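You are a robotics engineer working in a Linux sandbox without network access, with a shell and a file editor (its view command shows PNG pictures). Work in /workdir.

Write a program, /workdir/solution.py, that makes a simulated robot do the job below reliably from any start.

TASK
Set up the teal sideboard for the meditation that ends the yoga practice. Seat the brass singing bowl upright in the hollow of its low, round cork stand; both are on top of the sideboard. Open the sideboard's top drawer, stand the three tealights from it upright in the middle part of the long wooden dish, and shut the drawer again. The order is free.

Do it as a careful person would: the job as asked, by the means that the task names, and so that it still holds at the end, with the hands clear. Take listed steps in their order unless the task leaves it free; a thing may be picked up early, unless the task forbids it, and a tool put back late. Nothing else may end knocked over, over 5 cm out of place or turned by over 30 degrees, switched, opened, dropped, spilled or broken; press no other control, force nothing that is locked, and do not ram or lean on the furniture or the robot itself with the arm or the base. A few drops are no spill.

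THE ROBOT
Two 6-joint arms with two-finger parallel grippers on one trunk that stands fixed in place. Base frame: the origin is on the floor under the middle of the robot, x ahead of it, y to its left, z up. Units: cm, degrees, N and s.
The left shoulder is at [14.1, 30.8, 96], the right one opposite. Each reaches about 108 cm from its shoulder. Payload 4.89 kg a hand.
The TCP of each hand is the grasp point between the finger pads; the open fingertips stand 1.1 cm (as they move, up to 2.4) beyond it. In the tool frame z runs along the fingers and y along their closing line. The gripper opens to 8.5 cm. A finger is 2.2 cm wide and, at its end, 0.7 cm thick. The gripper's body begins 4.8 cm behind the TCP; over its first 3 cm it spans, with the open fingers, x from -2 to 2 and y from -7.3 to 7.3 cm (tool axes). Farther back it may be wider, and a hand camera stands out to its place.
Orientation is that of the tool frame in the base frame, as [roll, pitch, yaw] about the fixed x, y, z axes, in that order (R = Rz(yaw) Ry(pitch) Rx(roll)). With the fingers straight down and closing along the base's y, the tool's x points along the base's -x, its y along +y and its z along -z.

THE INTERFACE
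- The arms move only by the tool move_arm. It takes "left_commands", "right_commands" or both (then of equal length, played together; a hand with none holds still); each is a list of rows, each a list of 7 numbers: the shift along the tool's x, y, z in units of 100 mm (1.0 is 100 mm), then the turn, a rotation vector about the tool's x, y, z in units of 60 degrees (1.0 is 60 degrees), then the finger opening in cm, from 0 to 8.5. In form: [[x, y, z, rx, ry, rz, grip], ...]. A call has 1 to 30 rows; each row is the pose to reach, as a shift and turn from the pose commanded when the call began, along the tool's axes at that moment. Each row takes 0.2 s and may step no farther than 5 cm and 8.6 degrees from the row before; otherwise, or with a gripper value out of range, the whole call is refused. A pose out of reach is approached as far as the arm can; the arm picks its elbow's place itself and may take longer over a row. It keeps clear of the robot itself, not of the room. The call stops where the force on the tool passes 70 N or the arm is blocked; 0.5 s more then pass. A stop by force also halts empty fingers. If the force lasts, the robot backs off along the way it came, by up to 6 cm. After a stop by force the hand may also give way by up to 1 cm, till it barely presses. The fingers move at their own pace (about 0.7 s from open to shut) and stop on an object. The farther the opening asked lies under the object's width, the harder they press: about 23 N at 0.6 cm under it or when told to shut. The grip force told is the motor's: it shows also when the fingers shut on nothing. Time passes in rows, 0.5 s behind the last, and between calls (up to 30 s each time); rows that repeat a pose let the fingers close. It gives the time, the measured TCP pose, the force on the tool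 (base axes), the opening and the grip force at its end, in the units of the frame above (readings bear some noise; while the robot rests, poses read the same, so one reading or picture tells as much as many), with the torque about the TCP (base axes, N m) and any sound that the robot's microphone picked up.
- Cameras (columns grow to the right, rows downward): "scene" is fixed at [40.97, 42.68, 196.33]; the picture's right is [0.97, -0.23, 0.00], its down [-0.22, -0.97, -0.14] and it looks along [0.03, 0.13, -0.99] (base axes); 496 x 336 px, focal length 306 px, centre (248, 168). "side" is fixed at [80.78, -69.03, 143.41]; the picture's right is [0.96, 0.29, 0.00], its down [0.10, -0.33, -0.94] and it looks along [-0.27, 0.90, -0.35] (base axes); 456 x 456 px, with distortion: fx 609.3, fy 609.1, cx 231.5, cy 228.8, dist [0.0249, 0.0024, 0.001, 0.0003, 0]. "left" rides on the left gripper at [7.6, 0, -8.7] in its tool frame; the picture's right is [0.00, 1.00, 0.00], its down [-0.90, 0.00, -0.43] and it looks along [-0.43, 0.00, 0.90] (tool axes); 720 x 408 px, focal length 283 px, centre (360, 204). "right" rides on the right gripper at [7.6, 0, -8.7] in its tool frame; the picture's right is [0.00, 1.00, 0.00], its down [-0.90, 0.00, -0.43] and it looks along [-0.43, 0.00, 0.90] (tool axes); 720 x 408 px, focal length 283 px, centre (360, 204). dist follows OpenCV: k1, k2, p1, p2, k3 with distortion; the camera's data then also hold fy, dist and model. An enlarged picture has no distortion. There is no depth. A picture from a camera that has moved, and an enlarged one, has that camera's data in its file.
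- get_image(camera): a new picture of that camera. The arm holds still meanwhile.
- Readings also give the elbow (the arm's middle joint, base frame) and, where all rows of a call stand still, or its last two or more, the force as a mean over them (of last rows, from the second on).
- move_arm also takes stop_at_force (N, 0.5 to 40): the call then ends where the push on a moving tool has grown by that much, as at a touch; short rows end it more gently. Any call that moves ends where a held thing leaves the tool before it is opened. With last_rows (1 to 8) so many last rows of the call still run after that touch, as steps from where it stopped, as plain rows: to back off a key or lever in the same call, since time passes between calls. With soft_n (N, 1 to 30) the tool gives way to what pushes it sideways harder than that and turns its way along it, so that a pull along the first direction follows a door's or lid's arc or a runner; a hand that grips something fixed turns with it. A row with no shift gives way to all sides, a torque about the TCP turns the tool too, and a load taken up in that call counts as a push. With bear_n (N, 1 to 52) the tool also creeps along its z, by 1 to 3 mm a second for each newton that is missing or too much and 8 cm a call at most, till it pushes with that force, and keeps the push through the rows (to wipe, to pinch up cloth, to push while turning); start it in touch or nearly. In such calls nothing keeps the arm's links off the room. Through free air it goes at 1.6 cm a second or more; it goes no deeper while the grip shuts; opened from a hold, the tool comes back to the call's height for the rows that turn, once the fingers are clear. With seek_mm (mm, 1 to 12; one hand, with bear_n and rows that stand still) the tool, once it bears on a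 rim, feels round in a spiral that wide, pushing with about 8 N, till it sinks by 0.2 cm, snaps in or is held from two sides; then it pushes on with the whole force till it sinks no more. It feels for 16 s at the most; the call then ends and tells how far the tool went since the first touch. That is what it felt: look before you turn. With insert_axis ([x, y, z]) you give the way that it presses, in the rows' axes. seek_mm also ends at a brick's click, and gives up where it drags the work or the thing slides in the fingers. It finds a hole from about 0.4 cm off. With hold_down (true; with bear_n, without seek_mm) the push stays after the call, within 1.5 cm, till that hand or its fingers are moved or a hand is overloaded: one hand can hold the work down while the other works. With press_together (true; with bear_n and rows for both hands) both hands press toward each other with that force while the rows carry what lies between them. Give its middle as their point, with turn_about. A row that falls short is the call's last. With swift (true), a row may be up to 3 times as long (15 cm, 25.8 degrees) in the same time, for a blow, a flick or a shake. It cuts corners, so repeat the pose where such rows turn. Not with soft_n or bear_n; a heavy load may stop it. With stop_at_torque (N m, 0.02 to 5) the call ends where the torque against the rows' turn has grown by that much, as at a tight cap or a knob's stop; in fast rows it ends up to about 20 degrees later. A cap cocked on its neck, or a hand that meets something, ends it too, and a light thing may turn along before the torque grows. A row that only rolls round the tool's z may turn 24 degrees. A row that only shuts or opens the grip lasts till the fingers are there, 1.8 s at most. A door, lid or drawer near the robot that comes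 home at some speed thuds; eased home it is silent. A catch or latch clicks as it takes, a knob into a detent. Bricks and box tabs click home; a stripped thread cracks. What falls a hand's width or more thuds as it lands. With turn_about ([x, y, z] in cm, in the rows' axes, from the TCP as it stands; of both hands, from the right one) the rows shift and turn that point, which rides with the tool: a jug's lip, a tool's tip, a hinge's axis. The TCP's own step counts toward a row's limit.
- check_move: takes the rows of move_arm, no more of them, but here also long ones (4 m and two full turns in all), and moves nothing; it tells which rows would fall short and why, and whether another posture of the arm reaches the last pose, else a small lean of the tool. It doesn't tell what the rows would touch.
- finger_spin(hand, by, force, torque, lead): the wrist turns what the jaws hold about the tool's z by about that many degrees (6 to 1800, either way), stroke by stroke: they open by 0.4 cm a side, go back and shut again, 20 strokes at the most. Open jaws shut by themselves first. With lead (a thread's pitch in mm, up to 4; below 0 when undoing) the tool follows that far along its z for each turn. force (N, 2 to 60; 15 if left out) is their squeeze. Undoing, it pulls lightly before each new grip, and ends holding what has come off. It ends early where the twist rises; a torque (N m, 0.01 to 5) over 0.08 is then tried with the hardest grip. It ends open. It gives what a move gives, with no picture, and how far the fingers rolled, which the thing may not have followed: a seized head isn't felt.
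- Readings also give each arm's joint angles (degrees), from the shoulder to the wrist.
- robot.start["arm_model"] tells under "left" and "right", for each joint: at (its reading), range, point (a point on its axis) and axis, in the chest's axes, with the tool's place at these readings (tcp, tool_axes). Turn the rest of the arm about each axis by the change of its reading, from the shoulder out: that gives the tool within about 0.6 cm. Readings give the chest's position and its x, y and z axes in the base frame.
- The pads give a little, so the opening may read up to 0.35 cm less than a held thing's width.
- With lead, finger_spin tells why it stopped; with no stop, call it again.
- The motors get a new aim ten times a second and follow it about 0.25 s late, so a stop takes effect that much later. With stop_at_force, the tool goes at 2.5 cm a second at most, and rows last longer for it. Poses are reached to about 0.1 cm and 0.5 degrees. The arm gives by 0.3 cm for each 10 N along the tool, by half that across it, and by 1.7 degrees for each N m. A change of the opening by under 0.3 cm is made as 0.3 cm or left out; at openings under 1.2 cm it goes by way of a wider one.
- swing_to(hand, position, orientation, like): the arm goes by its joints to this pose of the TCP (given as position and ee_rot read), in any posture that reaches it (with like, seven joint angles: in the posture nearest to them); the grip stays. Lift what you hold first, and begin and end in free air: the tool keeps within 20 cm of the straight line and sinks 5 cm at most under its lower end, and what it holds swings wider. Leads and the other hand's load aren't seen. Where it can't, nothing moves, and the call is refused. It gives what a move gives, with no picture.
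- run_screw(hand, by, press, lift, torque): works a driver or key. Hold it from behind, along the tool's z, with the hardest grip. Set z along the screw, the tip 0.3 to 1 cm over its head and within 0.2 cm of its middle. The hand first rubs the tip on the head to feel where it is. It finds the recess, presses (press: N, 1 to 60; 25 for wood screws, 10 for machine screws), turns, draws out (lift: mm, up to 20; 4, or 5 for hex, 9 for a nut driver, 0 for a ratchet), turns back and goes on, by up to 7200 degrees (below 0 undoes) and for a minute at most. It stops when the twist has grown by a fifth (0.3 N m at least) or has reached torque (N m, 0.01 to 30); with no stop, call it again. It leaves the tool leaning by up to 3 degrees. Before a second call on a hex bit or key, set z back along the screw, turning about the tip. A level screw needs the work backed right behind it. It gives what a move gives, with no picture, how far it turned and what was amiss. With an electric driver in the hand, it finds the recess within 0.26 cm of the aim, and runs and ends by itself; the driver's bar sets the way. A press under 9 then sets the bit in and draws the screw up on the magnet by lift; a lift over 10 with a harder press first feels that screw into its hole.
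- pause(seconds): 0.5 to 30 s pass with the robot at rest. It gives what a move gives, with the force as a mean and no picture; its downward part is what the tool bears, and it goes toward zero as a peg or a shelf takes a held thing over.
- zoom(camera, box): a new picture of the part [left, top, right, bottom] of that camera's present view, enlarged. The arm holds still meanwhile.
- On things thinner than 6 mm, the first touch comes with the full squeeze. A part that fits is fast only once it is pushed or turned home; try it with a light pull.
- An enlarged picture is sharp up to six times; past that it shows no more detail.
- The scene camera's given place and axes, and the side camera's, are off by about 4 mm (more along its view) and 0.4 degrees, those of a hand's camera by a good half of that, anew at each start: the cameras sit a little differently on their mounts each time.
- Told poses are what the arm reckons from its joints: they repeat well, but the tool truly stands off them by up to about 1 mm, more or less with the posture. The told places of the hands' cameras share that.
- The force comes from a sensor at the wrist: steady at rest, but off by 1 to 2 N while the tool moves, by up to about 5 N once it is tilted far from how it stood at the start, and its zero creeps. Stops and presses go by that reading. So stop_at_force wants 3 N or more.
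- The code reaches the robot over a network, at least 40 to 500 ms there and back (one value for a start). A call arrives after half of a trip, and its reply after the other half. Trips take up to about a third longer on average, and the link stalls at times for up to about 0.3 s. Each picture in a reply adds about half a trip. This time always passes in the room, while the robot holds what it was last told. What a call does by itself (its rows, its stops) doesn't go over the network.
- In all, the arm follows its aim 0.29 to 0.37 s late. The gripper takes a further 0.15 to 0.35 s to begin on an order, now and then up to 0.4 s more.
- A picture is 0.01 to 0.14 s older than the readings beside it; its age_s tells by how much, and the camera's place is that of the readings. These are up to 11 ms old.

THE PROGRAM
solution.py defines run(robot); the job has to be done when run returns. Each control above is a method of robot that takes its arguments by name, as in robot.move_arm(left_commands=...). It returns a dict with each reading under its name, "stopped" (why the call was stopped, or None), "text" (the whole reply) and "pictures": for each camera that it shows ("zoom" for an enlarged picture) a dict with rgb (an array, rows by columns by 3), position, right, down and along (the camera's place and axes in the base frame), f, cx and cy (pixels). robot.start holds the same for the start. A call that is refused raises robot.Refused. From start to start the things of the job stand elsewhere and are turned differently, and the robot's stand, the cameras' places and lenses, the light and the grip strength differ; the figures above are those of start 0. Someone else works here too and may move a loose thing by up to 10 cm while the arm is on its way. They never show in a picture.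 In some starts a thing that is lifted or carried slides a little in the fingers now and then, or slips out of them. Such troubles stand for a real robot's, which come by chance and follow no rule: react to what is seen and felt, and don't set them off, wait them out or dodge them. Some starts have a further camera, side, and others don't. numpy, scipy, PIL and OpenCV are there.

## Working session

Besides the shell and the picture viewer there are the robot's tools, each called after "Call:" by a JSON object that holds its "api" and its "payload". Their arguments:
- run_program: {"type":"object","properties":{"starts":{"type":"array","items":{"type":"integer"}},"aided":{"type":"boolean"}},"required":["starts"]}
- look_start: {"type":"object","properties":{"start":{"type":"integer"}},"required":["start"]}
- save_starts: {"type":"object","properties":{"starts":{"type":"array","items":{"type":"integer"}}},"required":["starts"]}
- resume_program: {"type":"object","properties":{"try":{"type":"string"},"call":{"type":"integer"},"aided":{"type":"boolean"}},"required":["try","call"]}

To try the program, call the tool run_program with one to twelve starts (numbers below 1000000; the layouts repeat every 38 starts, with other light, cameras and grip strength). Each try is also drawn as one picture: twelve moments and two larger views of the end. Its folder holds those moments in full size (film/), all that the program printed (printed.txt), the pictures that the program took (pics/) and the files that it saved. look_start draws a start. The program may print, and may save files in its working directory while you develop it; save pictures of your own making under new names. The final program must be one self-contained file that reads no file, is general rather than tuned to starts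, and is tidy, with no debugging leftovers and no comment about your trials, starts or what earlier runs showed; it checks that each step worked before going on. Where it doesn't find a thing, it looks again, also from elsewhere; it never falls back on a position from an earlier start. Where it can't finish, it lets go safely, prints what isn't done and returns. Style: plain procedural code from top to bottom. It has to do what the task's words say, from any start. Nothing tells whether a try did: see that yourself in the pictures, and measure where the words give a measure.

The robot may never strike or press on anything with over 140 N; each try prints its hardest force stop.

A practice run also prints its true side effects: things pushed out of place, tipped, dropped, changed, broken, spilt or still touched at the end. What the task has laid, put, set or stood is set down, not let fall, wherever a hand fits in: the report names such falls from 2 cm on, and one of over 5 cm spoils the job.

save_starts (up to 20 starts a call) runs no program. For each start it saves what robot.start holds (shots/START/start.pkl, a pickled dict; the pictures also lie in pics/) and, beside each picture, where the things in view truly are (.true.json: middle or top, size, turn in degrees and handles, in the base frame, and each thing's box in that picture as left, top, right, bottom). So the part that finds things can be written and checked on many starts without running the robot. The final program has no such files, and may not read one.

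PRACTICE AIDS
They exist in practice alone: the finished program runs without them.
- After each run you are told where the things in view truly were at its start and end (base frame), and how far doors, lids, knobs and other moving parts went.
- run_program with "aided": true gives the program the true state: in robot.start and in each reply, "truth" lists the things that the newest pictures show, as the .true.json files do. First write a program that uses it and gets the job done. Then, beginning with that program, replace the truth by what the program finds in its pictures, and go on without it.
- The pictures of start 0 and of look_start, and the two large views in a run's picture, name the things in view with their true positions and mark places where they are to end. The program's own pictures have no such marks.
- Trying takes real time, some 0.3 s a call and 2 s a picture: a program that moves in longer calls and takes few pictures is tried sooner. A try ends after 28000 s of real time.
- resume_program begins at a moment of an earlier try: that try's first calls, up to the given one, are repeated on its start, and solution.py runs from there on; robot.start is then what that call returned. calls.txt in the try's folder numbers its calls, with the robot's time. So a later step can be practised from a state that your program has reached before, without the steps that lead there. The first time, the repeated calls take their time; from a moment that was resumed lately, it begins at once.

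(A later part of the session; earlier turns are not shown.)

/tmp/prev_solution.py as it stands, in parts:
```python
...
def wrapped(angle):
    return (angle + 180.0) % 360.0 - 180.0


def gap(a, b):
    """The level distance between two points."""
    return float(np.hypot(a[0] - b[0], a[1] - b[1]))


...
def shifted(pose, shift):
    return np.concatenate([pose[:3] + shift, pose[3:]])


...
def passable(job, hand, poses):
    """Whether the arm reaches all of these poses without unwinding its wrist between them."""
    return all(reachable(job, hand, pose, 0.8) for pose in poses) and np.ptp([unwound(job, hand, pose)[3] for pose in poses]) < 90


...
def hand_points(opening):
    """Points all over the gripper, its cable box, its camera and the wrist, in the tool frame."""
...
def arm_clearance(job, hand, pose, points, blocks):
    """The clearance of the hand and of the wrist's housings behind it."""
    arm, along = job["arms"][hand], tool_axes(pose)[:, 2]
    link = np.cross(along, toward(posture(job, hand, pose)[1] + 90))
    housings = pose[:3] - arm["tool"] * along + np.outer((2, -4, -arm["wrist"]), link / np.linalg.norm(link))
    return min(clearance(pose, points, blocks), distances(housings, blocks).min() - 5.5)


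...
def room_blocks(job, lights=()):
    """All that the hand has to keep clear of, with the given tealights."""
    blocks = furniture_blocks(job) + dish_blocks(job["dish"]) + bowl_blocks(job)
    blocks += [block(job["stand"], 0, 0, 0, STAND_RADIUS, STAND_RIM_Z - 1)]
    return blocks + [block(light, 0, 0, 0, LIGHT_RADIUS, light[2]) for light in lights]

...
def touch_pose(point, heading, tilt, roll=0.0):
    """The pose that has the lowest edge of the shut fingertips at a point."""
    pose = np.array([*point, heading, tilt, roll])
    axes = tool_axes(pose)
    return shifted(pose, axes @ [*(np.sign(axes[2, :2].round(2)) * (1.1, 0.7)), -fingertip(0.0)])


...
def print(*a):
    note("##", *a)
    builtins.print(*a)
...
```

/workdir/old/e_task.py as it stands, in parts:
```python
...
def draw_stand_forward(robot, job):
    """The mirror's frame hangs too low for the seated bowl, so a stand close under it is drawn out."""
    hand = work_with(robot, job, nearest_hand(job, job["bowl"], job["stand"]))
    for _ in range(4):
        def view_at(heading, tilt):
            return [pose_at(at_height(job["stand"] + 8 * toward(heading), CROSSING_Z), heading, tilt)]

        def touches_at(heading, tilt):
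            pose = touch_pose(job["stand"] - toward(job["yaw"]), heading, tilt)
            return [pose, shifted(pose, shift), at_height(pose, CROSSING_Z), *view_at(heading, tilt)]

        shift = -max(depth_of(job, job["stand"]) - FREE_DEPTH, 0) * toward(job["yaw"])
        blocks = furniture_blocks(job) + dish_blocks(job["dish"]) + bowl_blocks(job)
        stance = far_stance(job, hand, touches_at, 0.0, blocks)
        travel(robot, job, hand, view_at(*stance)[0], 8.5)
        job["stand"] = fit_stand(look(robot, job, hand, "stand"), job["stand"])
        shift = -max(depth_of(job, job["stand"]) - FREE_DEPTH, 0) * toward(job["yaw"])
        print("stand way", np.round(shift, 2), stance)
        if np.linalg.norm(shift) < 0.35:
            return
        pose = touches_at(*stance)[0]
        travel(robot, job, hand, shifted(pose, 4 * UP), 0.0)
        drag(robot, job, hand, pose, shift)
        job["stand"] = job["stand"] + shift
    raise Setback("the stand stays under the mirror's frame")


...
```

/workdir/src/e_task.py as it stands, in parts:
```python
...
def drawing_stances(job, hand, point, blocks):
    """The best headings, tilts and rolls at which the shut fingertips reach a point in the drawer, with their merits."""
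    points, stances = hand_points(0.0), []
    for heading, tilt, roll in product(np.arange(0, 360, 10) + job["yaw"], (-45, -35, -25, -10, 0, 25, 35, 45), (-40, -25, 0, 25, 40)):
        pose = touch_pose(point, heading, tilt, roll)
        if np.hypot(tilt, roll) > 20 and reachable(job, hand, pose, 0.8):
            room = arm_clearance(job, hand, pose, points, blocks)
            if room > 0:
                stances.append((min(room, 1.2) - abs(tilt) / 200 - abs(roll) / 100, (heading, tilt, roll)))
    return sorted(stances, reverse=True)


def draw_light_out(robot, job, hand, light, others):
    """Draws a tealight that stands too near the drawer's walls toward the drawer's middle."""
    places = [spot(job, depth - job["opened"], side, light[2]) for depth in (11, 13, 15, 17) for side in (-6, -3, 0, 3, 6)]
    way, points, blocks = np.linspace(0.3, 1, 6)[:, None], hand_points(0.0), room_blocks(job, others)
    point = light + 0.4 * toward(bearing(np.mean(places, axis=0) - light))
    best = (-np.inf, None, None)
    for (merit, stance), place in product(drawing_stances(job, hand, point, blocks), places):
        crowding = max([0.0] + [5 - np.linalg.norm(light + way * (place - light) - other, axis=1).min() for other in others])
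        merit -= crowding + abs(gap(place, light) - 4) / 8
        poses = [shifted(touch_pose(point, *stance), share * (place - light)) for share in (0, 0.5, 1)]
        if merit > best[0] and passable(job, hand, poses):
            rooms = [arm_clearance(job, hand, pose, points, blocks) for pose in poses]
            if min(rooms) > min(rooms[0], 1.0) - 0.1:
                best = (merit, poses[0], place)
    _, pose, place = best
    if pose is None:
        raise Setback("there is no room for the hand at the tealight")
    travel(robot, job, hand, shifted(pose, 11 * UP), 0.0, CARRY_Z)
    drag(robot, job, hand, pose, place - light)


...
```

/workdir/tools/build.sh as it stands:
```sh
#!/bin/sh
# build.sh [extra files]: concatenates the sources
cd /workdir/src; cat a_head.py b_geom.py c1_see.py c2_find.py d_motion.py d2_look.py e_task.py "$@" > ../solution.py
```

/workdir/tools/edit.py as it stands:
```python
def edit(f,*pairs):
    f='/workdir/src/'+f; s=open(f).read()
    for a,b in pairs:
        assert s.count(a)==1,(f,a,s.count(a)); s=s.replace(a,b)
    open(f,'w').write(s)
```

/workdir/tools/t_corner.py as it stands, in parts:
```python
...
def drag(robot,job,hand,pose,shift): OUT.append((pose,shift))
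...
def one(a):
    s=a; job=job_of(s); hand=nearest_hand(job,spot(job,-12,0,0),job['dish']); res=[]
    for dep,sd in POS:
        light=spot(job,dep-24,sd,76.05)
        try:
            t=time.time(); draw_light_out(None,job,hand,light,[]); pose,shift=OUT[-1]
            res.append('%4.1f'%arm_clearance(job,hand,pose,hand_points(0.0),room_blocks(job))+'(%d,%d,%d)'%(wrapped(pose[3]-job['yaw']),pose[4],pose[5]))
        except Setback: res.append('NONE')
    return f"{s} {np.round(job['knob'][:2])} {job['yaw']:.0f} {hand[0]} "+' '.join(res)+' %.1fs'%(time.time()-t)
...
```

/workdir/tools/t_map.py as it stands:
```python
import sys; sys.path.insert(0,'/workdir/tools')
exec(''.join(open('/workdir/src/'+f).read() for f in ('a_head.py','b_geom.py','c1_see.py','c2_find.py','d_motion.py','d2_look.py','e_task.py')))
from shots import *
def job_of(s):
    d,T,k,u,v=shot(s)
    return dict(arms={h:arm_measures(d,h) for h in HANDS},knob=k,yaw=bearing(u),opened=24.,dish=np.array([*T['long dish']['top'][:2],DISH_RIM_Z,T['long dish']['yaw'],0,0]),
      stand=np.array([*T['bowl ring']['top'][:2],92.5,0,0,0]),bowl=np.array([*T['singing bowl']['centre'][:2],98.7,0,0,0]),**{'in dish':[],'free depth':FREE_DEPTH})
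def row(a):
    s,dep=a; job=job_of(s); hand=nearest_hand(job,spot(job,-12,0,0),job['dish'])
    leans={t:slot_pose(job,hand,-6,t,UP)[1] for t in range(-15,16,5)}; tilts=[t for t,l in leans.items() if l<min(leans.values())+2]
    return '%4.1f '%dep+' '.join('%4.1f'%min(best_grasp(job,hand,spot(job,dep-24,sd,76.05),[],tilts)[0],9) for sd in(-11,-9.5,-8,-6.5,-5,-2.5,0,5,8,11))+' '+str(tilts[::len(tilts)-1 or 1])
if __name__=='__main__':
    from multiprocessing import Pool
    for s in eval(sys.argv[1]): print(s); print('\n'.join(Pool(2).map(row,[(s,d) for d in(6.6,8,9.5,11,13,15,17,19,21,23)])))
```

```bash
cd /workdir && grep -n "F lights\|'stop_at_force': 12" runs/029_start104/trace.txt | head -12 | cut -c1-420; grep -n "50.71, -19.64" runs/029_start104/trace.txt; ls runs/029_start104 runs/029_start104/pics | head -60
```

```text
30:   F lights [[50.56, -10.12, 76.05], [47.3, -18.47, 76.05], [47.07, -30.47, 76.05]] ERR [[-0.04, 0.08], [0.1, 0.03], [0.07, -0.07]] true [([50.6, -10.2, 75.3], 0), ([47.2, -18.5, 75.3], 0), ([47.0, -30.4, 75.3], 0)]
37:28 t 84.5 r 12 [50.71, -19.64, 78.83, 0.0, -25.1, 0.2] uv (-13.31, 0.33) F [1.3, 1.7, 2.1] w 0.0 {'stop_at_force': 12} stopped in row 11 (right hand): the force on the tool changed by as much as was asked; the commanded pose now lies on the row's line, as far along as the tool got
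42:   F lights [[50.95, -10.12, 76.05], [49.47, -19.23, 76.05], [47.49, -30.48, 76.05]] ERR [[-0.05, 0.08], [-0.03, 0.07], [0.09, -0.08]] true [([51.0, -10.2, 75.3], 0), ([49.5, -19.3, 75.3], 0), ([47.4, -30.4, 75.3], 0)]
48:   F lights [[49.39, -19.17, 76.05]] ERR [[-0.11, 0.13]] true [([51.0, -10.2, 75.3], 0), ([49.5, -19.3, 75.3], 0), ([47.4, -30.4, 75.3], 0)]
52:   F lights [[49.36, -19.18, 76.05]] ERR [[-0.14, 0.12]] true [([51.0, -10.2, 75.3], 0), ([49.5, -19.3, 75.3], 0), ([47.4, -30.4, 75.3], 0)]
70:   F lights [[76.48, -0.09, 92.95]] ERR [[0.08, 0.11]] true [([76.4, -0.2, 92.2], 1)]
73:   F lights [[50.92, -10.13, 76.05], [47.43, -30.49, 76.05]] ERR [[-0.08, 0.07], [0.03, -0.09]] true [([51.0, -10.2, 75.3], 0), ([47.4, -30.4, 75.3], 0)]
80:63 t 165.0 r 11 [52.19, -14.65, 78.79, -49.8, -35.1, 0.0] uv (-11.84, 5.32) F [0.9, 3.9, 3.3] w 0.0 {'stop_at_force': 12} 
85:   F lights [[51.64, -13.32, 76.05], [47.52, -30.48, 76.05]] ERR [[-0.06, 0.08], [0.12, -0.08]] true [([51.7, -13.4, 75.3], 0), ([47.4, -30.4, 75.3], 0)]
90:   F lights [[51.74, -13.36, 76.05]] ERR [[0.04, 0.04]] true [([51.7, -13.4, 75.3], 0), ([47.4, -30.4, 75.3], 0)]
94:   F lights [[51.73, -13.32, 76.05]] ERR [[0.03, 0.08]] true [([51.7, -13.4, 75.3], 0), ([47.4, -30.4, 75.3], 0)]
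111:   F lights [[76.56, -12.51, 92.95], [76.36, -0.1, 92.95]] ERR [[-0.04, -0.01], [-0.04, 0.1]] true [([76.6, -12.5, 92.2], 1), ([76.4, -0.2, 92.2], 1)]
37:28 t 84.5 r 12 [50.71, -19.64, 78.83, 0.0, -25.1, 0.2] uv (-13.31, 0.33) F [1.3, 1.7, 2.1] w 0.0 {'stop_at_force': 12} stopped in row 11 (right hand): the force on the tool changed by as much as was asked; the commanded pose now lies on the row's line, as far along as the tool got
runs/029_start104:
calls.txt
film
film.png
log.pkl
pics
printed.txt
solution.py
trace.txt

runs/029_start104/pics:
000_left.json
000_left.png
000_right.json
000_right.png
000_scene.json
000_scene.png
000_side.json
000_side.png
001_scene.json
001_scene.png
005_left.json
005_left.png
008_left.json
008_left.png
012_left.json
012_left.png
024_left.json
024_left.png
030_right.json
030_right.png
045_right.json
045_right.png
052_right.json
052_right.png
056_right.json
056_right.png
062_right.json
062_right.png
067_right.json
067_right.png
073_right.json
073_right.png
075_right.json
075_right.png
089_right.json
089_right.png
094_right.json
094_right.png
098_right.json
098_right.png
104_right.json
104_right.png
107_right.json
107_right.png
113_right.json
113_right.png
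115_right.json
115_right.png
120_right.json
```

```bash
cd /workdir && python3 - <<'E'
import sys; sys.path.insert(0,'tools')
from edit import edit
edit('e_task.py',
('''(-45, -35, -25, -10, 0, 25, 35, 45), (-40, -25, 0, 25, 40)):''','''(-45, -35, -25, -10, 0, 25, 35, 45), (-40, -25, -15, 0, 15, 25, 40)):'''),
('''            if room > 0:
                stances.append((min(room, 1.2) - abs(tilt) / 200 - abs(roll) / 100, (heading, tilt, roll)))''',
'''            if room > -0.2:
                stances.append((min(room, 1.2) - abs(np.hypot(tilt, roll) - 35) / 100 - abs(roll) / 100, (heading, tilt, roll)))'''),
('''    for (merit, stance), place in product(drawing_stances(job, hand, point, blocks), places):
        crowding = max([0.0] + [5 - np.linalg.norm(light + way * (place - light) - other, axis=1).min() for other in others])
        merit -= crowding + abs(gap(place, light) - 4) / 8
        poses = [shifted(touch_pose(point, *stance), share * (place - light)) for share in (0, 0.5, 1)]
        if merit > best[0] and passable(job, hand, poses):
            rooms = [arm_clearance(job, hand, pose, points, blocks) for pose in poses]
            if min(rooms) > min(rooms[0], 1.0) - 0.1:
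                best = (merit, poses[0], place)
    _, pose, place = best
''','''    for (merit, stance), place, share in product(drawing_stances(job, hand, point, blocks), places, (1.0, 0.5)):
        shift = share * (place - light)
        crowding = max([0.0] + [5 - np.linalg.norm(light + way * shift - other, axis=1).min() for other in others])
        merit -= crowding + abs(gap(place, light) - 4) / 8 + (1 - share) * 0.8
        if merit > best[0]:
            poses = np.linspace(touch_pose(point, *stance), touch_pose(point + shift, *stance), 3)
            rooms = [min(arm_clearance(job, hand, pose, points, blocks), 1.0) for pose in poses]
            merit -= rooms[0] - min(rooms)
            if merit > best[0] and min(rooms) > -0.2 and passable(job, hand, poses):
                best = (merit, poses[0], shift)
    _, pose, shift = best
'''),
('''drag(robot, job, hand, pose, place - light)''','''drag(robot, job, hand, pose, shift)'''))
s=open('tools/t_corner.py').read()
s=s.replace("+'(%d,%d,%d)'%(wrapped(pose[3]-job['yaw']),pose[4],pose[5]))","+'(%d,%d,%d|%.0f,%.1f)'%(round(wrapped(pose[3]-job['yaw'])),pose[4],pose[5],np.linalg.norm(shift),arm_clearance(job,hand,shifted(pose,shift),hand_points(0.0),room_blocks(job))))")
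open('tools/t_corner.py','w').write(s)
E
OMP_NUM_THREADS=1 python3 tools/t_corner.py
```

```text
[(6.6, -11.1), (7.3, -10.4), (6.6, -8), (9, -11.1), (6.6, 0), (6.6, 8), (6.6, 11.1), (7.3, 10.4), (9, 11.1)]
0 [60. 38.] 45 l  0.1(20,-35,-25|7,0.8)  0.8(20,-35,-25|6,0.8)  0.3(30,-35,0|5,0.8)  0.9(-170,25,40|5,1.1)  0.5(30,-35,0|4,0.8)  0.3(-30,-35,0|5,0.8)  0.1(-20,-35,25|7,0.3)  1.1(-150,0,-40|3,1.1)  0.9(170,25,-40|5,1.1) 2.2s
1 [ 59. -15.] -0 r  0.1(20,-35,-25|7,0.2)  1.1(150,0,40|3,1.1)  0.3(30,-35,0|5,0.8)  0.9(-170,25,40|5,1.1)  0.5(-30,-35,0|4,0.8)  0.3(-30,-35,0|5,0.8)  0.1(-20,-35,25|7,0.5)  1.1(-150,0,-40|3,1.1)  0.9(170,25,-40|5,1.1) 2.3s
2 [ 64. -10.] -0 r  0.1(20,-35,-25|7,0.2)  1.1(150,0,40|3,1.1)  0.3(30,-35,0|5,0.8)  0.9(-170,25,40|5,1.1)  0.5(-30,-35,0|4,0.8)  0.3(-30,-35,0|5,0.8)  0.1(-20,-35,25|7,0.6)  0.8(-20,-35,25|6,0.6)  0.9(170,25,-40|5,1.1) 2.4s
6 [ 59. -10.] -0 r  0.1(20,-35,-25|7,0.2)  1.1(150,0,40|3,1.1)  0.3(30,-35,0|5,0.8)  0.9(-170,25,40|5,1.1)  0.5(-30,-35,0|4,0.8)  0.3(-30,-35,0|5,0.8)  0.1(-20,-35,25|7,0.6)  0.8(-20,-35,25|6,0.6)  0.9(170,25,-40|5,1.1) 2.3s
10 [ 69. -15.] -0 r  0.1(20,-35,-25|7,0.2)  1.1(150,0,40|3,1.1)  0.3(30,-35,0|5,0.8)  0.5(-110,35,-15|5,0.4)  0.5(-30,-35,0|4,0.8)  0.3(-30,-35,0|5,0.8)  0.1(-20,-35,25|7,0.5)  1.1(-150,0,-40|3,1.1)  0.9(170,25,-40|5,1.1) 2.3s
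13 [ 59. -20.] -0 r  0.1(20,-35,-25|7,0.2)  1.1(150,0,40|3,1.1)  0.3(30,-35,0|5,0.2)  0.5(-110,35,-15|5,0.4)  0.5(-30,-35,0|4,0.8)  0.3(-30,-35,0|5,0.5)  0.1(-20,-35,25|7,0.4)  1.1(-150,0,-40|3,1.1)  0.5(110,35,15|5,0.4) 2.4s
15 [ 64. -20.] -0 r  0.1(20,-35,-25|7,0.2)  1.1(150,0,40|3,1.1)  0.3(30,-35,0|5,0.8)  0.5(-110,35,-15|5,0.4)  0.5(-30,-35,0|4,0.8)  0.3(-30,-35,0|5,0.8)  0.1(-20,-35,25|7,0.4)  1.1(-150,0,-40|3,1.1)  0.5(110,35,15|5,0.4) 2.4s
17 [ 69. -10.] -0 r  0.1(20,-35,-25|7,0.2)  1.1(150,0,40|3,1.1)  0.3(30,-35,0|5,0.8)  0.9(-170,25,40|5,1.1)  0.5(-30,-35,0|4,0.8)  0.3(-30,-35,0|5,0.8)  0.1(-20,-35,25|7,0.6)  1.1(-150,0,-40|3,1.1)  0.9(170,25,-40|5,1.1) 2.5s
20 [ 64. -15.] -0 r  0.1(20,-35,-25|7,0.2)  1.1(150,0,40|3,1.1)  0.3(30,-35,0|5,0.8)  0.9(-170,25,40|5,1.1)  0.5(-30,-35,0|4,0.8)  0.3(-30,-35,0|5,0.8)  0.1(-20,-35,25|7,0.5)  1.1(-150,0,-40|3,1.1)  0.9(170,25,-40|5,1.1) 2.5s
34 [ 69. -20.] -0 r  0.1(20,-35,-25|7,0.2)  1.1(150,0,40|3,1.1)  0.3(30,-35,0|5,0.8)  0.5(-110,35,-15|5,0.4)  0.5(-30,-35,0|4,0.8)  0.3(-30,-35,0|5,0.8)  0.1(-20,-35,25|7,0.4)  1.1(-150,0,-40|3,1.1)  0.5(110,35,15|5,0.4) 2.5s
```

```bash
cd /workdir && tools/build.sh x_log.py && python3 -c "import ast;ast.parse(open('solution.py').read())"
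```

```text
(no output)
```

Call:
{"api": "run_program", "payload": {"starts": [89,104,76,109,110,111,112,113], "aided": true}}

```text
start 89: the program ran to its end; ended at 386 s after 162 calls; force stops 0; side effects: none; picture: runs/030_start89/film.png
truly, at the start (base frame, cm): singing bowl middle [89.0, 20.7, 94.7], turned 165.0 degrees; bowl ring top [89.8, 1.1, 91.3], turned -10.0 degrees; top drawer of the sideboard middle [73.1, -20.0, 78.3], slid to 0.0 (shut 0.0, open 24.0); long dish top [69.7, -6.4, 91.4], turned -86.0 degrees; round white shell middle [72.0, -44.8, 99.9], turned -165.0 degrees; candle glass middle [76.2, -34.2, 98.0], turned -90.0 degrees; pale blue candle middle [76.2, -34.2, 96.6], turned -90.0 degrees; small wooden plinth middle [72.5, -44.2, 93.6], turned -100.0 degrees; lace runner middle [64.8, -22.3, 90.5], its own corners [[60.4, 31.9, 90.6], [59.9, -76.0, 90.6], [68.4, -76.5, 90.6], [68.8, 31.5, 90.6]], 100% lying open; sailboat picture in the dark frame middle [88.5, -52.0, 107.8], turned -97.0 degrees; white conch shell middle [72.7, -65.3, 96.8], turned -145.0 degrees; long wooden dish middle [69.7, -6.4, 93.1], turned -86.0 degrees
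truly, at the end (base frame, cm): singing bowl middle [87.0, 0.9, 95.7], turned 171.0 degrees; bowl ring top [87.0, 0.9, 91.3], turned -10.0 degrees; top drawer of the sideboard middle [73.1, -20.0, 78.3], slid to -0.0 (shut 0.0, open 24.0); tealight middle [70.3, -12.5, 92.2], turned 31.0 degrees; long dish top [69.8, -6.4, 91.4], turned -87.0 degrees; tealight middle [69.3, -0.5, 92.2], turned 86.0 degrees; tealight middle [70.0, -6.6, 92.2], turned 178.0 degrees; white conch shell middle [72.7, -65.3, 96.8], turned -145.0 degrees; round white shell middle [72.0, -44.8, 99.9], turned -165.0 degrees; carved stopper middle [85.0, 70.0, 102.1], turned -90.0 degrees; sailboat picture in the dark frame middle [88.5, -52.0, 107.8], turned -97.0 degrees
truly, parts that move: top drawer of the sideboard slides from 0 (shut) to 240 (open) mm: 0 at the start, 0 to 240 on the way, -0 at the end; second drawer of the sideboard slides from 0 (shut) to 240 (open) mm: 0 at the start, 0 to 0 on the way, 0 at the end; middle drawer of the sideboard slides from 0 (shut) to 240 (open) mm: 0 at the start, 0 to 0 on the way, 0 at the end; left glass door of the sideboard turns from 0 (shut) to 105 (open) degrees: 0 at the start, 0 to 0 on the way, 0 at the end; right glass door of the sideboard turns from 0 (shut) to 105 (open) degrees: 0 at the start, 0 to 0 on the way, 0 at the end

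start 104: the program ran to its end; ended at 491 s after 205 calls; force stops 0; side effects: none; picture: runs/030_start104/film.png
truly, at the start (base frame, cm): singing bowl middle [84.0, 21.0, 94.7], turned -90.0 degrees; bowl ring top [94.6, 0.9, 91.3], turned 61.0 degrees; top drawer of the sideboard middle [78.1, -20.0, 78.3], slid to 0.0 (shut 0.0, open 24.0); long dish top [76.5, -6.4, 91.3], turned 90.0 degrees; lace runner middle [69.8, -22.3, 90.5], its own corners [[65.4, 32.0, 90.6], [64.9, -76.0, 90.6], [73.4, -76.5, 90.6], [73.8, 31.5, 90.6]], 100% lying open; round white shell middle [77.0, -44.8, 99.9], turned -165.0 degrees; candle glass middle [81.2, -34.2, 98.0], turned -90.0 degrees; pale blue candle middle [81.2, -34.2, 96.6], turned -90.0 degrees; small wooden plinth middle [77.5, -44.2, 93.6], turned -100.0 degrees
truly, at the end (base frame, cm): singing bowl middle [91.7, 0.8, 95.7], turned -86.0 degrees; bowl ring top [91.7, 0.9, 91.3], turned 61.0 degrees; top drawer of the sideboard middle [78.1, -20.0, 78.3], slid to -0.0 (shut 0.0, open 24.0); tealight middle [76.6, -12.5, 92.2], turned 66.0 degrees; long dish top [76.5, -6.4, 91.3], turned 90.0 degrees; tealight middle [76.5, -0.4, 92.2], turned 73.0 degrees; tealight middle [76.5, -6.4, 92.2], turned 99.0 degrees; white conch shell middle [77.7, -65.3, 96.8], turned -145.0 degrees; round white shell middle [77.0, -44.8, 99.9], turned -165.0 degrees
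truly, parts that move: top drawer of the sideboard slides from 0 (shut) to 240 (open) mm: 0 at the start, 0 to 240 on the way, -0 at the end; second drawer of the sideboard slides from 0 (shut) to 240 (open) mm: 0 at the start, 0 to 0 on the way, 0 at the end; middle drawer of the sideboard slides from 0 (shut) to 240 (open) mm: 0 at the start, 0 to 0 on the way, 0 at the end; left glass door of the sideboard turns from 0 (shut) to 105 (open) degrees: 0 at the start, 0 to 0 on the way, 0 at the end; right glass door of the sideboard turns from 0 (shut) to 105 (open) degrees: 0 at the start, 0 to 0 on the way, 0 at the end

start 76: the program ran to its end; ended at 458 s after 186 calls; force stops 0; side effects: none; picture: runs/030_start76/film.png
truly, at the start (base frame, cm): singing bowl middle [44.5, 81.3, 94.7], turned -45.0 degrees; bowl ring top [67.7, 75.8, 91.3], turned 18.0 degrees; top drawer of the sideboard middle [69.3, 48.2, 78.3], slid to 0.0 (shut 0.0, open 24.0); long dish top [62.0, 55.7, 91.3], turned -45.0 degrees; long wooden dish middle [62.0, 55.7, 93.0], turned -45.0 degrees
truly, at the end (base frame, cm): singing bowl middle [64.7, 72.8, 95.7], turned -40.0 degrees; bowl ring top [64.7, 72.8, 91.3], turned 18.0 degrees; top drawer of the sideboard middle [69.3, 48.2, 78.3], slid to 0.0 (shut 0.0, open 24.0); tealight middle [66.1, 51.4, 92.1], turned 8.0 degrees; long dish top [62.0, 55.7, 91.3], turned -45.0 degrees; tealight middle [57.7, 59.8, 92.1], turned 57.0 degrees; tealight middle [61.9, 55.6, 92.1], turned 91.0 degrees; long wooden dish middle [62.0, 55.7, 93.0], turned -45.0 degrees
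truly, parts that move: top drawer of the sideboard slides from 0 (shut) to 240 (open) mm: 0 at the start, 0 to 240 on the way, 0 at the end; second drawer of the sideboard slides from 0 (shut) to 240 (open) mm: 0 at the start, 0 to 0 on the way, 0 at the end; middle drawer of the sideboard slides from 0 (shut) to 240 (open) mm: 0 at the start, 0 to 0 on the way, 0 at the end; left glass door of the sideboard turns from 0 (shut) to 105 (open) degrees: 0 at the start, 0 to 0 on the way, 0 at the end; right glass door of the sideboard turns from 0 (shut) to 105 (open) degrees: 0 at the start, 0 to 0 on the way, 0 at the end
Setback: the tealight is not where it was.

start 109: the program ran to its end; ended at 352 s after 147 calls; force stops 0; side effects: none; picture: runs/030_start109/film.png
truly, at the start (base frame, cm): singing bowl middle [92.6, 30.2, 94.7], turned 165.0 degrees; bowl ring top [91.5, 8.0, 91.3], turned -90.0 degrees; top drawer of the sideboard middle [78.1, -10.0, 78.3], slid to 0.0 (shut 0.0, open 24.0); long dish top [75.2, 2.8, 91.4], turned 95.0 degrees; round white shell middle [77.0, -34.8, 99.9], turned -165.0 degrees; lace runner middle [69.8, -12.3, 90.5], its own corners [[65.4, 41.9, 90.6], [64.9, -66.0, 90.6], [73.4, -66.5, 90.6], [73.8, 41.5, 90.6]], 100% lying open; small wooden plinth middle [77.5, -34.2, 93.6], turned -100.0 degrees; candle glass middle [81.2, -24.2, 98.0], turned -90.0 degrees; pale blue candle middle [81.2, -24.2, 96.6], turned -90.0 degrees
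truly, at the end (base frame, cm): singing bowl middle [91.5, 7.9, 95.7], turned 171.0 degrees; bowl ring top [91.5, 8.0, 91.3], turned -90.0 degrees; top drawer of the sideboard middle [78.1, -10.0, 78.3], slid to -0.0 (shut 0.0, open 24.0); tealight middle [75.7, -3.0, 92.2], turned 64.0 degrees; long dish top [75.2, 2.8, 91.4], turned 95.0 degrees; tealight middle [75.2, 3.2, 92.2], turned -2.0 degrees; tealight middle [74.8, 9.0, 92.2], turned 125.0 degrees; white conch shell middle [77.7, -55.3, 96.8], turned -145.0 degrees; ink flower tile middle [81.6, 49.5, 98.7], turned -122.0 degrees
truly, parts that move: top drawer of the sideboard slides from 0 (shut) to 240 (open) mm: 0 at the start, 0 to 240 on the way, -0 at the end; second drawer of the sideboard slides from 0 (shut) to 240 (open) mm: 0 at the start, 0 to 0 on the way, 0 at the end; middle drawer of the sideboard slides from 0 (shut) to 240 (open) mm: 0 at the start, 0 to 0 on the way, 0 at the end; right glass door of the sideboard turns from 0 (shut) to 105 (open) degrees: 0 at the start, 0 to 0 on the way, 0 at the end; left glass door of the sideboard turns from 0 (shut) to 105 (open) degrees: 0 at the start, 0 to 0 on the way, 0 at the end

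start 110: the program ran to its end; ended at 366 s after 147 calls; force stops 0; side effects: none; picture: runs/030_start110/film.png
truly, at the start (base frame, cm): singing bowl middle [93.2, 22.5, 94.7], turned -176.0 degrees; bowl ring top [100.5, 3.2, 91.3], turned 24.0 degrees; top drawer of the sideboard middle [83.1, -20.0, 78.3], slid to 0.0 (shut 0.0, open 24.0); long dish top [83.2, -9.5, 91.3], turned -90.0 degrees; round white shell middle [82.0, -44.8, 99.9], turned -165.0 degrees; lace runner middle [74.8, -22.3, 90.5], its own corners [[70.4, 32.0, 90.6], [69.9, -76.0, 90.6], [78.4, -76.5, 90.6], [78.8, 31.5, 90.6]], 100% lying open; small wooden plinth middle [82.5, -44.2, 93.6], turned -100.0 degrees; candle glass middle [86.2, -34.2, 98.0], turned -90.0 degrees; pale blue candle middle [86.2, -34.2, 96.6], turned -90.0 degrees; sailboat picture in the dark frame middle [98.5, -52.0, 107.8], turned -97.0 degrees
truly, at the end (base frame, cm): singing bowl middle [97.1, 3.2, 95.7], turned -174.0 degrees; bowl ring top [97.1, 3.2, 91.3], turned 25.0 degrees; top drawer of the sideboard middle [83.1, -20.0, 78.3], slid to 0.0 (shut 0.0, open 24.0); tealight middle [83.2, -9.1, 92.1], turned -45.0 degrees; long dish top [83.2, -9.5, 91.3], turned -90.0 degrees; tealight middle [83.2, -15.3, 92.1], turned -153.0 degrees; tealight middle [83.2, -3.3, 92.1], turned -55.0 degrees; white conch shell middle [82.7, -65.3, 96.8], turned -145.0 degrees
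truly, parts that move: top drawer of the sideboard slides from 0 (shut) to 240 (open) mm: 0 at the start, 0 to 240 on the way, 0 at the end; second drawer of the sideboard slides from 0 (shut) to 240 (open) mm: 0 at the start, 0 to 0 on the way, 0 at the end; middle drawer of the sideboard slides from 0 (shut) to 240 (open) mm: 0 at the start, 0 to 0 on the way, 0 at the end; right glass door of the sideboard turns from 0 (shut) to 105 (open) degrees: 0 at the start, 0 to 0 on the way, 0 at the end; left glass door of the sideboard turns from 0 (shut) to 105 (open) degrees: 0 at the start, 0 to 0 on the way, 0 at the end

start 111: the program ran to its end; ended at 371 s after 144 calls; force stops 0; side effects: none; picture: runs/030_start111/film.png
truly, at the start (base frame, cm): singing bowl middle [84.0, 31.0, 94.7], turned -90.0 degrees; bowl ring top [91.4, 15.4, 91.3], turned 90.0 degrees; top drawer of the sideboard middle [78.1, -10.0, 78.3], slid to 0.0 (shut 0.0, open 24.0); long dish top [81.0, -1.3, 91.3], turned -11.0 degrees; lace runner middle [69.8, -12.3, 90.5], its own corners [[65.4, 42.0, 90.6], [64.9, -66.0, 90.6], [73.4, -66.5, 90.6], [73.8, 41.5, 90.6]], 100% lying open; round white shell middle [77.0, -34.8, 99.9], turned -165.0 degrees
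truly, at the end (base frame, cm): singing bowl middle [91.4, 15.3, 95.7], turned -84.0 degrees; bowl ring top [91.4, 15.3, 91.3], turned 90.0 degrees; top drawer of the sideboard middle [78.1, -10.0, 78.3], slid to 0.0 (shut 0.0, open 24.0); tealight middle [75.3, -0.2, 92.2], turned 143.0 degrees; long dish top [81.0, -1.3, 91.4], turned -11.0 degrees; tealight middle [86.9, -2.7, 92.2], turned 36.0 degrees; tealight middle [81.1, -1.5, 92.2], turned -139.0 degrees; white conch shell middle [77.7, -55.3, 96.8], turned -145.0 degrees; ink flower tile middle [81.6, 49.5, 98.7], turned -122.0 degrees
truly, parts that move: top drawer of the sideboard slides from 0 (shut) to 240 (open) mm: 0 at the start, 0 to 240 on the way, 0 at the end; second drawer of the sideboard slides from 0 (shut) to 240 (open) mm: 0 at the start, 0 to 0 on the way, 0 at the end; middle drawer of the sideboard slides from 0 (shut) to 240 (open) mm: 0 at the start, 0 to 0 on the way, 0 at the end; left glass door of the sideboard turns from 0 (shut) to 105 (open) degrees: 0 at the start, 0 to 0 on the way, 0 at the end; right glass door of the sideboard turns from 0 (shut) to 105 (open) degrees: 0 at the start, 0 to 0 on the way, 0 at the end

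start 112: the program ran to its end; ended at 494 s after 186 calls; force stops 0; side effects: none; picture: runs/030_start112/film.png
truly, at the start (base frame, cm): singing bowl middle [82.3, 22.2, 94.7], turned -93.0 degrees; bowl ring top [89.7, 1.8, 91.3], turned 39.0 degrees; top drawer of the sideboard middle [73.1, -20.0, 78.3], slid to 0.0 (shut 0.0, open 24.0); long dish top [73.2, -9.5, 91.3], turned -90.0 degrees; round white shell middle [72.0, -44.8, 99.9], turned -165.0 degrees; lace runner middle [64.8, -22.3, 90.5], its own corners [[60.4, 32.0, 90.6], [59.9, -76.0, 90.6], [68.4, -76.5, 90.6], [68.8, 31.5, 90.6]], 100% lying open; candle glass middle [76.2, -34.2, 98.0], turned -90.0 degrees; pale blue candle middle [76.2, -34.2, 96.6], turned -90.0 degrees; small wooden plinth middle [72.5, -44.2, 93.6], turned -100.0 degrees
truly, at the end (base frame, cm): singing bowl middle [87.0, 1.7, 95.7], turned -89.0 degrees; bowl ring top [87.0, 1.7, 91.3], turned 40.0 degrees; top drawer of the sideboard middle [73.1, -20.0, 78.3], slid to 0.0 (shut 0.0, open 24.0); tealight middle [73.1, -3.4, 92.1], turned -52.0 degrees; long dish top [73.2, -9.5, 91.3], turned -90.0 degrees; tealight middle [73.1, -15.4, 92.1], turned 99.0 degrees; tealight middle [73.2, -9.4, 92.1], turned 54.0 degrees; white conch shell middle [72.7, -65.3, 96.8], turned -145.0 degrees; round white shell middle [72.0, -44.8, 99.9], turned -165.0 degrees; carved stopper middle [85.0, 70.0, 102.1], turned -90.0 degrees; sailboat picture in the dark frame middle [88.5, -52.0, 107.8], turned -97.0 degrees
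truly, parts that move: top drawer of the sideboard slides from 0 (shut) to 240 (open) mm: 0 at the start, 0 to 240 on the way, 0 at the end; second drawer of the sideboard slides from 0 (shut) to 240 (open) mm: 0 at the start, 0 to 0 on the way, 0 at the end; middle drawer of the sideboard slides from 0 (shut) to 240 (open) mm: 0 at the start, 0 to 0 on the way, 0 at the end; left glass door of the sideboard turns from 0 (shut) to 105 (open) degrees: 0 at the start, 0 to 0 on the way, 0 at the end; right glass door of the sideboard turns from 0 (shut) to 105 (open) degrees: 0 at the start, 0 to 0 on the way, 0 at the end
Setback: the bowl is not where it was.

start 113: the program ran to its end; ended at 458 s after 176 calls; force stops 0; side effects: none; picture: runs/030_start113/film.png
truly, at the start (base frame, cm): singing bowl middle [93.2, 26.0, 94.7], turned -177.0 degrees; bowl ring top [94.0, 7.2, 91.3], turned -70.0 degrees; top drawer of the sideboard middle [78.1, -10.0, 78.3], slid to 0.0 (shut 0.0, open 24.0); long dish top [78.2, 0.5, 91.3], turned -90.0 degrees; round white shell middle [77.0, -34.8, 99.9], turned -165.0 degrees; lace runner middle [69.8, -12.3, 90.5], its own corners [[65.4, 41.9, 90.6], [64.9, -66.0, 90.6], [73.4, -66.5, 90.6], [73.8, 41.5, 90.6]], 100% lying open; candle glass middle [81.2, -24.2, 98.0], turned -90.0 degrees; pale blue candle middle [81.2, -24.2, 96.6], turned -90.0 degrees; small wooden plinth middle [77.5, -34.2, 93.6], turned -100.0 degrees
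truly, at the end (base frame, cm): singing bowl middle [92.0, 7.1, 95.7], turned -174.0 degrees; bowl ring top [92.0, 7.1, 91.3], turned -70.0 degrees; top drawer of the sideboard middle [78.1, -10.0, 78.3], slid to 0.0 (shut 0.0, open 24.0); tealight middle [78.2, -5.5, 92.1], turned -172.0 degrees; long dish top [78.2, 0.5, 91.3], turned -90.0 degrees; tealight middle [78.0, 6.7, 92.1], turned -77.0 degrees; tealight middle [78.1, 0.6, 92.1], turned -83.0 degrees; white conch shell middle [77.7, -55.3, 96.8], turned -145.0 degrees; ink flower tile middle [81.6, 49.5, 98.7], turned -122.0 degrees
truly, parts that move: top drawer of the sideboard slides from 0 (shut) to 240 (open) mm: 0 at the start, 0 to 240 on the way, 0 at the end; second drawer of the sideboard slides from 0 (shut) to 240 (open) mm: 0 at the start, 0 to 0 on the way, 0 at the end; middle drawer of the sideboard slides from 0 (shut) to 240 (open) mm: 0 at the start, 0 to 0 on the way, 0 at the end; left glass door of the sideboard turns from 0 (shut) to 105 (open) degrees: 0 at the start, 0 to 0 on the way, 0 at the end; right glass door of the sideboard turns from 0 (shut) to 105 (open) degrees: 0 at the start, 0 to 0 on the way, 0 at the end
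```

```bash
cd /workdir && python3 tools/summ.py runs/030_*; python3 tools/t_drags.py runs/030_*; grep -n "look confirm/take_bowl" -A22 runs/030_start89/trace.txt | tail -42 | cut -c1-200
```

```text
030_start104 bowl [ 0.  -0.1] 95.7 2 seen [[99.5, -1.2, 0.8]] lights [(-6.1, -0.1, 1), (6.0, 0.0, 1), (0.0, 0.0, 1)] drags 6 from [[11, 10], [7, 1], [7, -10]]
030_start109 bowl [ 0.  -0.1] 95.7 3 seen [[99.5, -1.2, -0.2]] lights [(-5.8, 0.0, 1), (0.4, -0.0, 1), (6.2, -0.1, 1)] drags 0 from [[13, 7], [9, 0], [12, -7]]
030_start110 bowl [0. 0.] 95.7 2 seen [[99.8, 0.1, 1.2]] lights [(-0.4, 0.0, 0), (5.8, -0.0, 0), (-6.2, 0.0, 0)] drags 1 from [[10, 8], [12, 0], [14, -7]]
030_start111 bowl [0. 0.] 95.7 2 seen [[99.6, -1.5, -1.0]] lights [(-5.8, -0.0, 0), (6.1, -0.2, 0), (0.1, -0.2, 0)] drags 0 from [[13, 7], [10, -2], [12, -10]]
030_start112 bowl [0. 0.] 95.7 2 seen [[99.6, 1.1, -0.8]] lights [(-6.1, -0.1, 0), (5.9, -0.1, 0), (-0.1, 0.0, 0)] drags 3 from [[14, 6], [8, -3], [11, -10]]
030_start113 bowl [0. 0.] 95.7 2 seen [[99.7, 1.3, -0.5]] lights [(6.0, -0.0, 0), (-6.2, -0.2, 0), (-0.1, -0.1, 0)] drags 3 from [[12, 11], [9, 1], [9, -9]]
030_start76 bowl [0. 0.] 95.7 2 seen [[99.6, -2.5, -0.0]] lights [(5.9, -0.1, 0), (-5.9, -0.1, 0), (-0.0, -0.1, 0)] drags 3 from [[11, 10], [8, -1], [7, -10]]
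030_start89 bowl [0. 0.] 95.7 2 seen [[99.6, -2.2, 2.2]] lights [(6.1, 0.2, 1), (-5.9, -0.2, 1), (0.2, 0.2, 1)] drags 2 from [[13, 9], [10, 0], [10, -9]]
0.23 030_start104   tilt  -35 roll  -15 dir-heading    16 dir    46 hand 6.2 light 1.4 t0 z 78.78 F0 [-0.1 -0.3  3.2] F1 [-0.4 -0.4 -0.9] 
0.45 030_start104   tilt  -25 roll  -25 dir-heading    42 dir    51 hand 4.1 light 1.8 t0 z 78.74 F0 [-1.1 -0.4  3.3] F1 [-1.1  0.2  5.7] 
0.50 030_start112   tilt   35 roll    0 dir-heading  -156 dir    84 hand 3.9 light 2.0 t0 z 78.72 F0 [-0.3  0.1  3.6] F1 [2.  0.7 7. ] 
0.52 030_start113   tilt  -35 roll  -15 dir-heading    15 dir    45 hand 3.8 light 2.0 t0 z 78.73 F0 [-0.1 -0.6  3.6] F1 [1.1 0.1 5.2] 
0.55 030_start89    tilt   35 roll    0 dir-heading   165 dir    45 hand 3.8 light 2.1 t0 z 78.73 F0 [-1.   0.   3.2] F1 [-0.2  0.6  0.4] 
0.57 030_start104   tilt  -35 roll  -15 dir-heading    21 dir    51 hand 1.8 light 1.1 t0 z 78.78 F0 [-0.7  0.1  3.2] F1 [-0.1  2.8  4.3] STOP
0.67 030_start104   tilt  -35 roll   -0 dir-heading   -29 dir   -79 hand 3.9 light 2.6 t0 z 78.78 F0 [-1.1 -1.   3. ] F1 [-1.2  0.2  5.5] 
0.77 030_start104   tilt  -35 roll    0 dir-heading   -49 dir   -18 hand 4.4 light 3.4 t0 z 78.79 F0 [-1.  -0.5  3.1] F1 [-0.6 -0.2  7.1] 
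0.83 030_start76    tilt  -35 roll   -0 dir-heading    -2 dir   -17 hand 3.9 light 3.2 t0 z 78.72 F0 [ 0.3 -0.6  3.6] F1 [-0.8  0.2  3.1] 
0.92 030_start76    tilt  -25 roll  -25 dir-heading    35 dir    90 hand 5.9 light 5.4 t0 z 78.70 F0 [-0.5  0.1  2.8] F1 [-0.4 -1.2  2.9] 
0.94 030_start113   tilt  -45 roll    0 dir-heading     4 dir   -75 hand 5.2 light 4.9 t0 z 78.61 F0 [-0.4  0.2  3. ] F1 [-0.6  2.3  2.9] 
168:132 look confirm/take_bowl
169-   F bowl [88.99, 20.75, 98.7, 0.0, -0.91, 2.32] ERR ([-0.01, 0.05], 94.7, 0)
170-133 t 320.1 l 4 [84.07, 15.3, 107.18, 140.2, -30.1, 0.2] uv (24.98, 35.26) F [-1.0, 0.0, -0.3] w 3.51 {} 
171-134 t 323.9 l 15 [84.15, 15.31, 101.96, 139.7, -30.1, 0.2] uv (25.06, 35.27) F [-0.9, 0.4, 0.1] w 3.51 {'stop_at_force': 4} 
172:135 look confirm/take_bowl
173-   F bowl [89.0, 20.7, 98.41, 0.0, 1.4, 0.13] ERR ([0.0, 0.0], 94.7, 0)
174-136 t 325.6 l 4 [84.15, 15.29, 101.99, 140.0, -29.8, -0.2] uv (25.06, 35.25) F [-1.2, 0.1, 0.0] w 3.51 {} 
175-137 t 329.1 l 14 [84.06, 15.28, 97.2, 140.2, -30.1, 0.2] uv (24.97, 35.24) F [-1.3, 0.2, 0.2] w 3.51 {'stop_at_force': 4} 
176-138 look take_bowl/seat_bowl
177-   F bowl [88.98, 20.71, 98.33, 0.0, 1.49, -1.59] ERR ([-0.02, 0.01], 94.7, 0)
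178-139 t 331.0 l 2 [84.08, 15.25, 97.21, 140.0, -30.1, 0.3] uv (24.99, 35.21) F [0.8, -1.1, 1.3] w 0.83 {} 
179-140 t 332.5 l 4 [84.1, 15.3, 97.28, 139.7, -30.0, -0.0] uv (25.01, 35.26) F [-0.1, 0.1, -3.5] w 0.81 {} 
180-141 t 334.6 l 7 [81.17, 15.25, 97.5, 140.1, -30.1, 0.0] uv (22.08, 35.21) F [0.2, 0.8, -3.0] w 0.81 {'stop_at_force': 8} 
181-142 t 338.0 l 10 [81.08, 15.3, 104.0, 140.1, -29.9, -0.3] uv (21.99, 35.26) F [-1.1, 0.1, -6.5] w 0.81 {'stop_at_force': 12} 
182-143 t 340.5 l 7 [79.33, 11.32, 103.98, 140.1, -29.9, -0.3] uv (20.24, 31.28) F [-0.7, 0.5, -6.4] w 0.81 {'stop_at_force': 12} 
183-144 look bring_bowl_beside_stand/seat_bowl
184-   F stand [87.0, 0.97, 92.5, 0.0, 0.0, 0.0] ERR [0.0, -0.03]
185-145 t 348.2 l 22 [81.08, -4.91, 104.09, 140.3, -30.3, 0.2] uv (22.0, 15.05) F [-1.6, 0.5, -6.1] w 0.81 {'stop_at_force': 12} 
186-146 look seat_bowl/attempt
187-147 t 351.8 l 13 [82.7, -4.93, 100.92, 140.3, -30.3, 0.2] uv (23.62, 15.03) F [-1.4, -0.1, -6.3] w 0.81 {'stop_at_force': 5} 
188-148 t 356.0 l 20 [82.75, -4.97, 98.67, 140.2, -30.3, 0.0] uv (23.67, 14.99) F [-1.8, 0.7, -5.6] w 0.81 {'stop_at_force': 3.5} stopped in row 18 (left hand): the force on the tool changed by as muc
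189-149 t 357.5 l 4 [82.72, -4.9, 98.58, 139.9, -30.1, -0.4] uv (23.64, 15.06) F [-1.1, 0.0, -0.7] w 0.81 {} 
190-150 t 359.0 l 4 [82.7, -4.91, 98.5, 139.7, -30.1, -0.9] uv (23.62, 15.05) F [-1.5, -0.1, 2.7] w 0.81 {} 
191-151 t 361.5 l 2 [82.71, -4.93, 98.47, 139.6, -30.0, -1.2] uv (23.63, 15.03) F [-1.3, 0.2, -0.3] w 3.51 {} 
192-152 t 363.3 l 5 [82.74, -4.86, 100.16, 140.0, -29.9, -0.2] uv (23.66, 15.1) F [-1.0, 0.3, -1.1] w 3.51 {} 
193-153 t 365.0 l 5 [82.75, -4.84, 103.96, 140.0, -29.9, -0.2] uv (23.67, 15.12) F [-1.2, 0.1, -0.3] w 3.51 {} 
194-154 t 366.7 l 5 [82.76, -4.88, 107.98, 140.0, -29.9, -0.2] uv (23.68, 15.08) F [-1.1, 0.3, -0.8] w 3.51 {} 
```

```bash
cd /workdir && cat > tools/t_slide.py <<'E'
import sys,re,glob,numpy as np
for f in sorted(sum([glob.glob(a+'/trace.txt') for a in sys.argv[1:]],[])):
    L=open(f).read().split('\n'); out=[]; bw=[]
    P=lambda s:np.array(eval(re.search(r'\d (\[.*?\]) uv',s).group(1)))
    W=lambda s:float(re.search(r' w ([\d.]+)',s).group(1))
    for i,l in enumerate(L):
        if "3.5} stopped" in l and 3.3<W(l)<4.2:
            prev=[x for x in L[:i] if "'stop_at_force': 4}" in x][-1]
            out.append('%.2f/%.2f'%(P(l)[2]-(P(prev)[2]-2),W(l)))
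        if ' uv ' in l and 0.05<W(l)<1.2: bw.append(W(l))
    print(f.split('/')[1],' '.join(out),'bowl',bw and (max(bw),min(bw)))
E
python3 tools/t_slide.py runs/02[5-9]_* runs/03*
```

```text
025_start10 0.55/3.76 -0.08/3.76 0.46/3.76 bowl (0.81, 0.75)
025_start18 -0.02/3.76 0.18/3.76 0.48/3.76 bowl (0.79, 0.79)
025_start31 -0.07/3.80 0.01/3.76 -0.03/3.76 bowl (0.76, 0.76)
025_start4 0.09/3.76 -0.02/3.80 -0.05/3.76 bowl (0.82, 0.63)
025_start5 0.80/3.75 0.25/3.75 -0.07/3.75 bowl (0.84, 0.84)
025_start6 0.31/3.76 0.45/3.76 -0.06/3.80 bowl (0.8, 0.8)
025_start8 -0.12/3.76 -0.06/3.81 -0.04/3.81 bowl (0.83, 0.83)
025_start9 0.39/3.78 -0.05/3.78 -0.09/3.78 bowl (0.77, 0.7)
026_start76 -0.03/3.76 -0.12/3.80 -0.02/3.76 bowl (0.76, 0.72)
026_start87 -0.03/3.76 0.04/3.80 -0.05/3.76 bowl (0.88, 0.79)
026_start88 0.25/3.76 -0.11/3.76 -0.05/3.76 bowl []
026_start89  bowl (0.83, 0.65)
026_start90 0.01/3.78 -0.02/3.74 -0.07/3.74 bowl (0.82, 0.74)
026_start91 0.26/3.76 0.29/3.76 0.13/3.76 bowl (0.76, 0.73)
026_start92 -0.05/3.76 -0.02/3.80 -0.03/3.76 bowl (0.8, 0.8)
026_start93 0.00/3.75 -0.06/3.75 -0.03/3.81 bowl (0.73, 0.51)
026_start95 -0.01/3.74 -0.10/3.74 -0.06/3.78 bowl (0.82, 0.82)
026_start96 -0.02/3.81 -0.08/3.77 0.05/3.77 bowl (0.82, 0.75)
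026_start97 0.16/3.76 0.01/3.76 0.69/3.76 bowl (0.84, 0.79)
026_start98 0.38/3.74 -0.02/3.82 0.32/3.74 bowl (0.79, 0.65)
029_start100 0.40/3.75 0.69/3.75 -0.03/3.75 bowl (0.84, 0.81)
029_start101 -0.08/3.76 0.28/3.76 -0.02/3.76 bowl (0.88, 0.83)
029_start102 0.02/3.76 -0.03/3.80 0.08/3.76 bowl (0.84, 0.84)
029_start103 0.02/3.81 -0.03/3.75 -0.04/3.75 bowl (0.87, 0.76)
029_start104 -0.05/3.80 -0.07/3.76 -0.02/3.80 bowl (0.8, 0.72)
029_start105 0.48/3.76 0.19/3.76 0.28/3.76 bowl (0.72, 0.72)
029_start106 0.10/3.76 -0.02/3.76 0.04/3.76 bowl (0.89, 0.89)
029_start108 -0.17/3.76 -0.06/3.81 -0.06/3.76 bowl (0.77, 0.72)
029_start88 0.00/3.80 0.25/3.76 -0.09/3.76 bowl (0.79, 0.52)
029_start89 0.13/3.77 0.07/3.77 0.01/3.77 bowl (0.81, 0.39)
029_start93 0.00/3.75 -0.02/3.81 -0.01/3.81 bowl (0.76, 0.73)
029_start99 -0.10/3.80 0.07/3.76 0.04/3.76 bowl (0.81, 0.75)
030_start104 0.09/3.80 -0.02/3.76 -0.08/3.76 bowl (0.84, 0.72)
030_start109 0.03/3.76 0.02/3.76 0.05/3.76 bowl (0.76, 0.68)
030_start110 -0.04/3.81 0.41/3.76 0.52/3.76 bowl (0.8, 0.77)
030_start111 0.07/3.74 0.05/3.74 0.03/3.78 bowl (0.74, 0.7)
030_start112 0.01/3.80 0.82/3.76 0.01/3.80 bowl (0.84, 0.84)
030_start113 0.02/3.75 0.00/3.75 -0.05/3.75 bowl (0.81, 0.81)
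030_start76 -0.07/3.76 -0.10/3.80 -0.04/3.76 bowl (0.76, 0.72)
030_start89 0.05/3.77 0.45/3.77 -0.02/3.77 bowl (0.83, 0.81)
```

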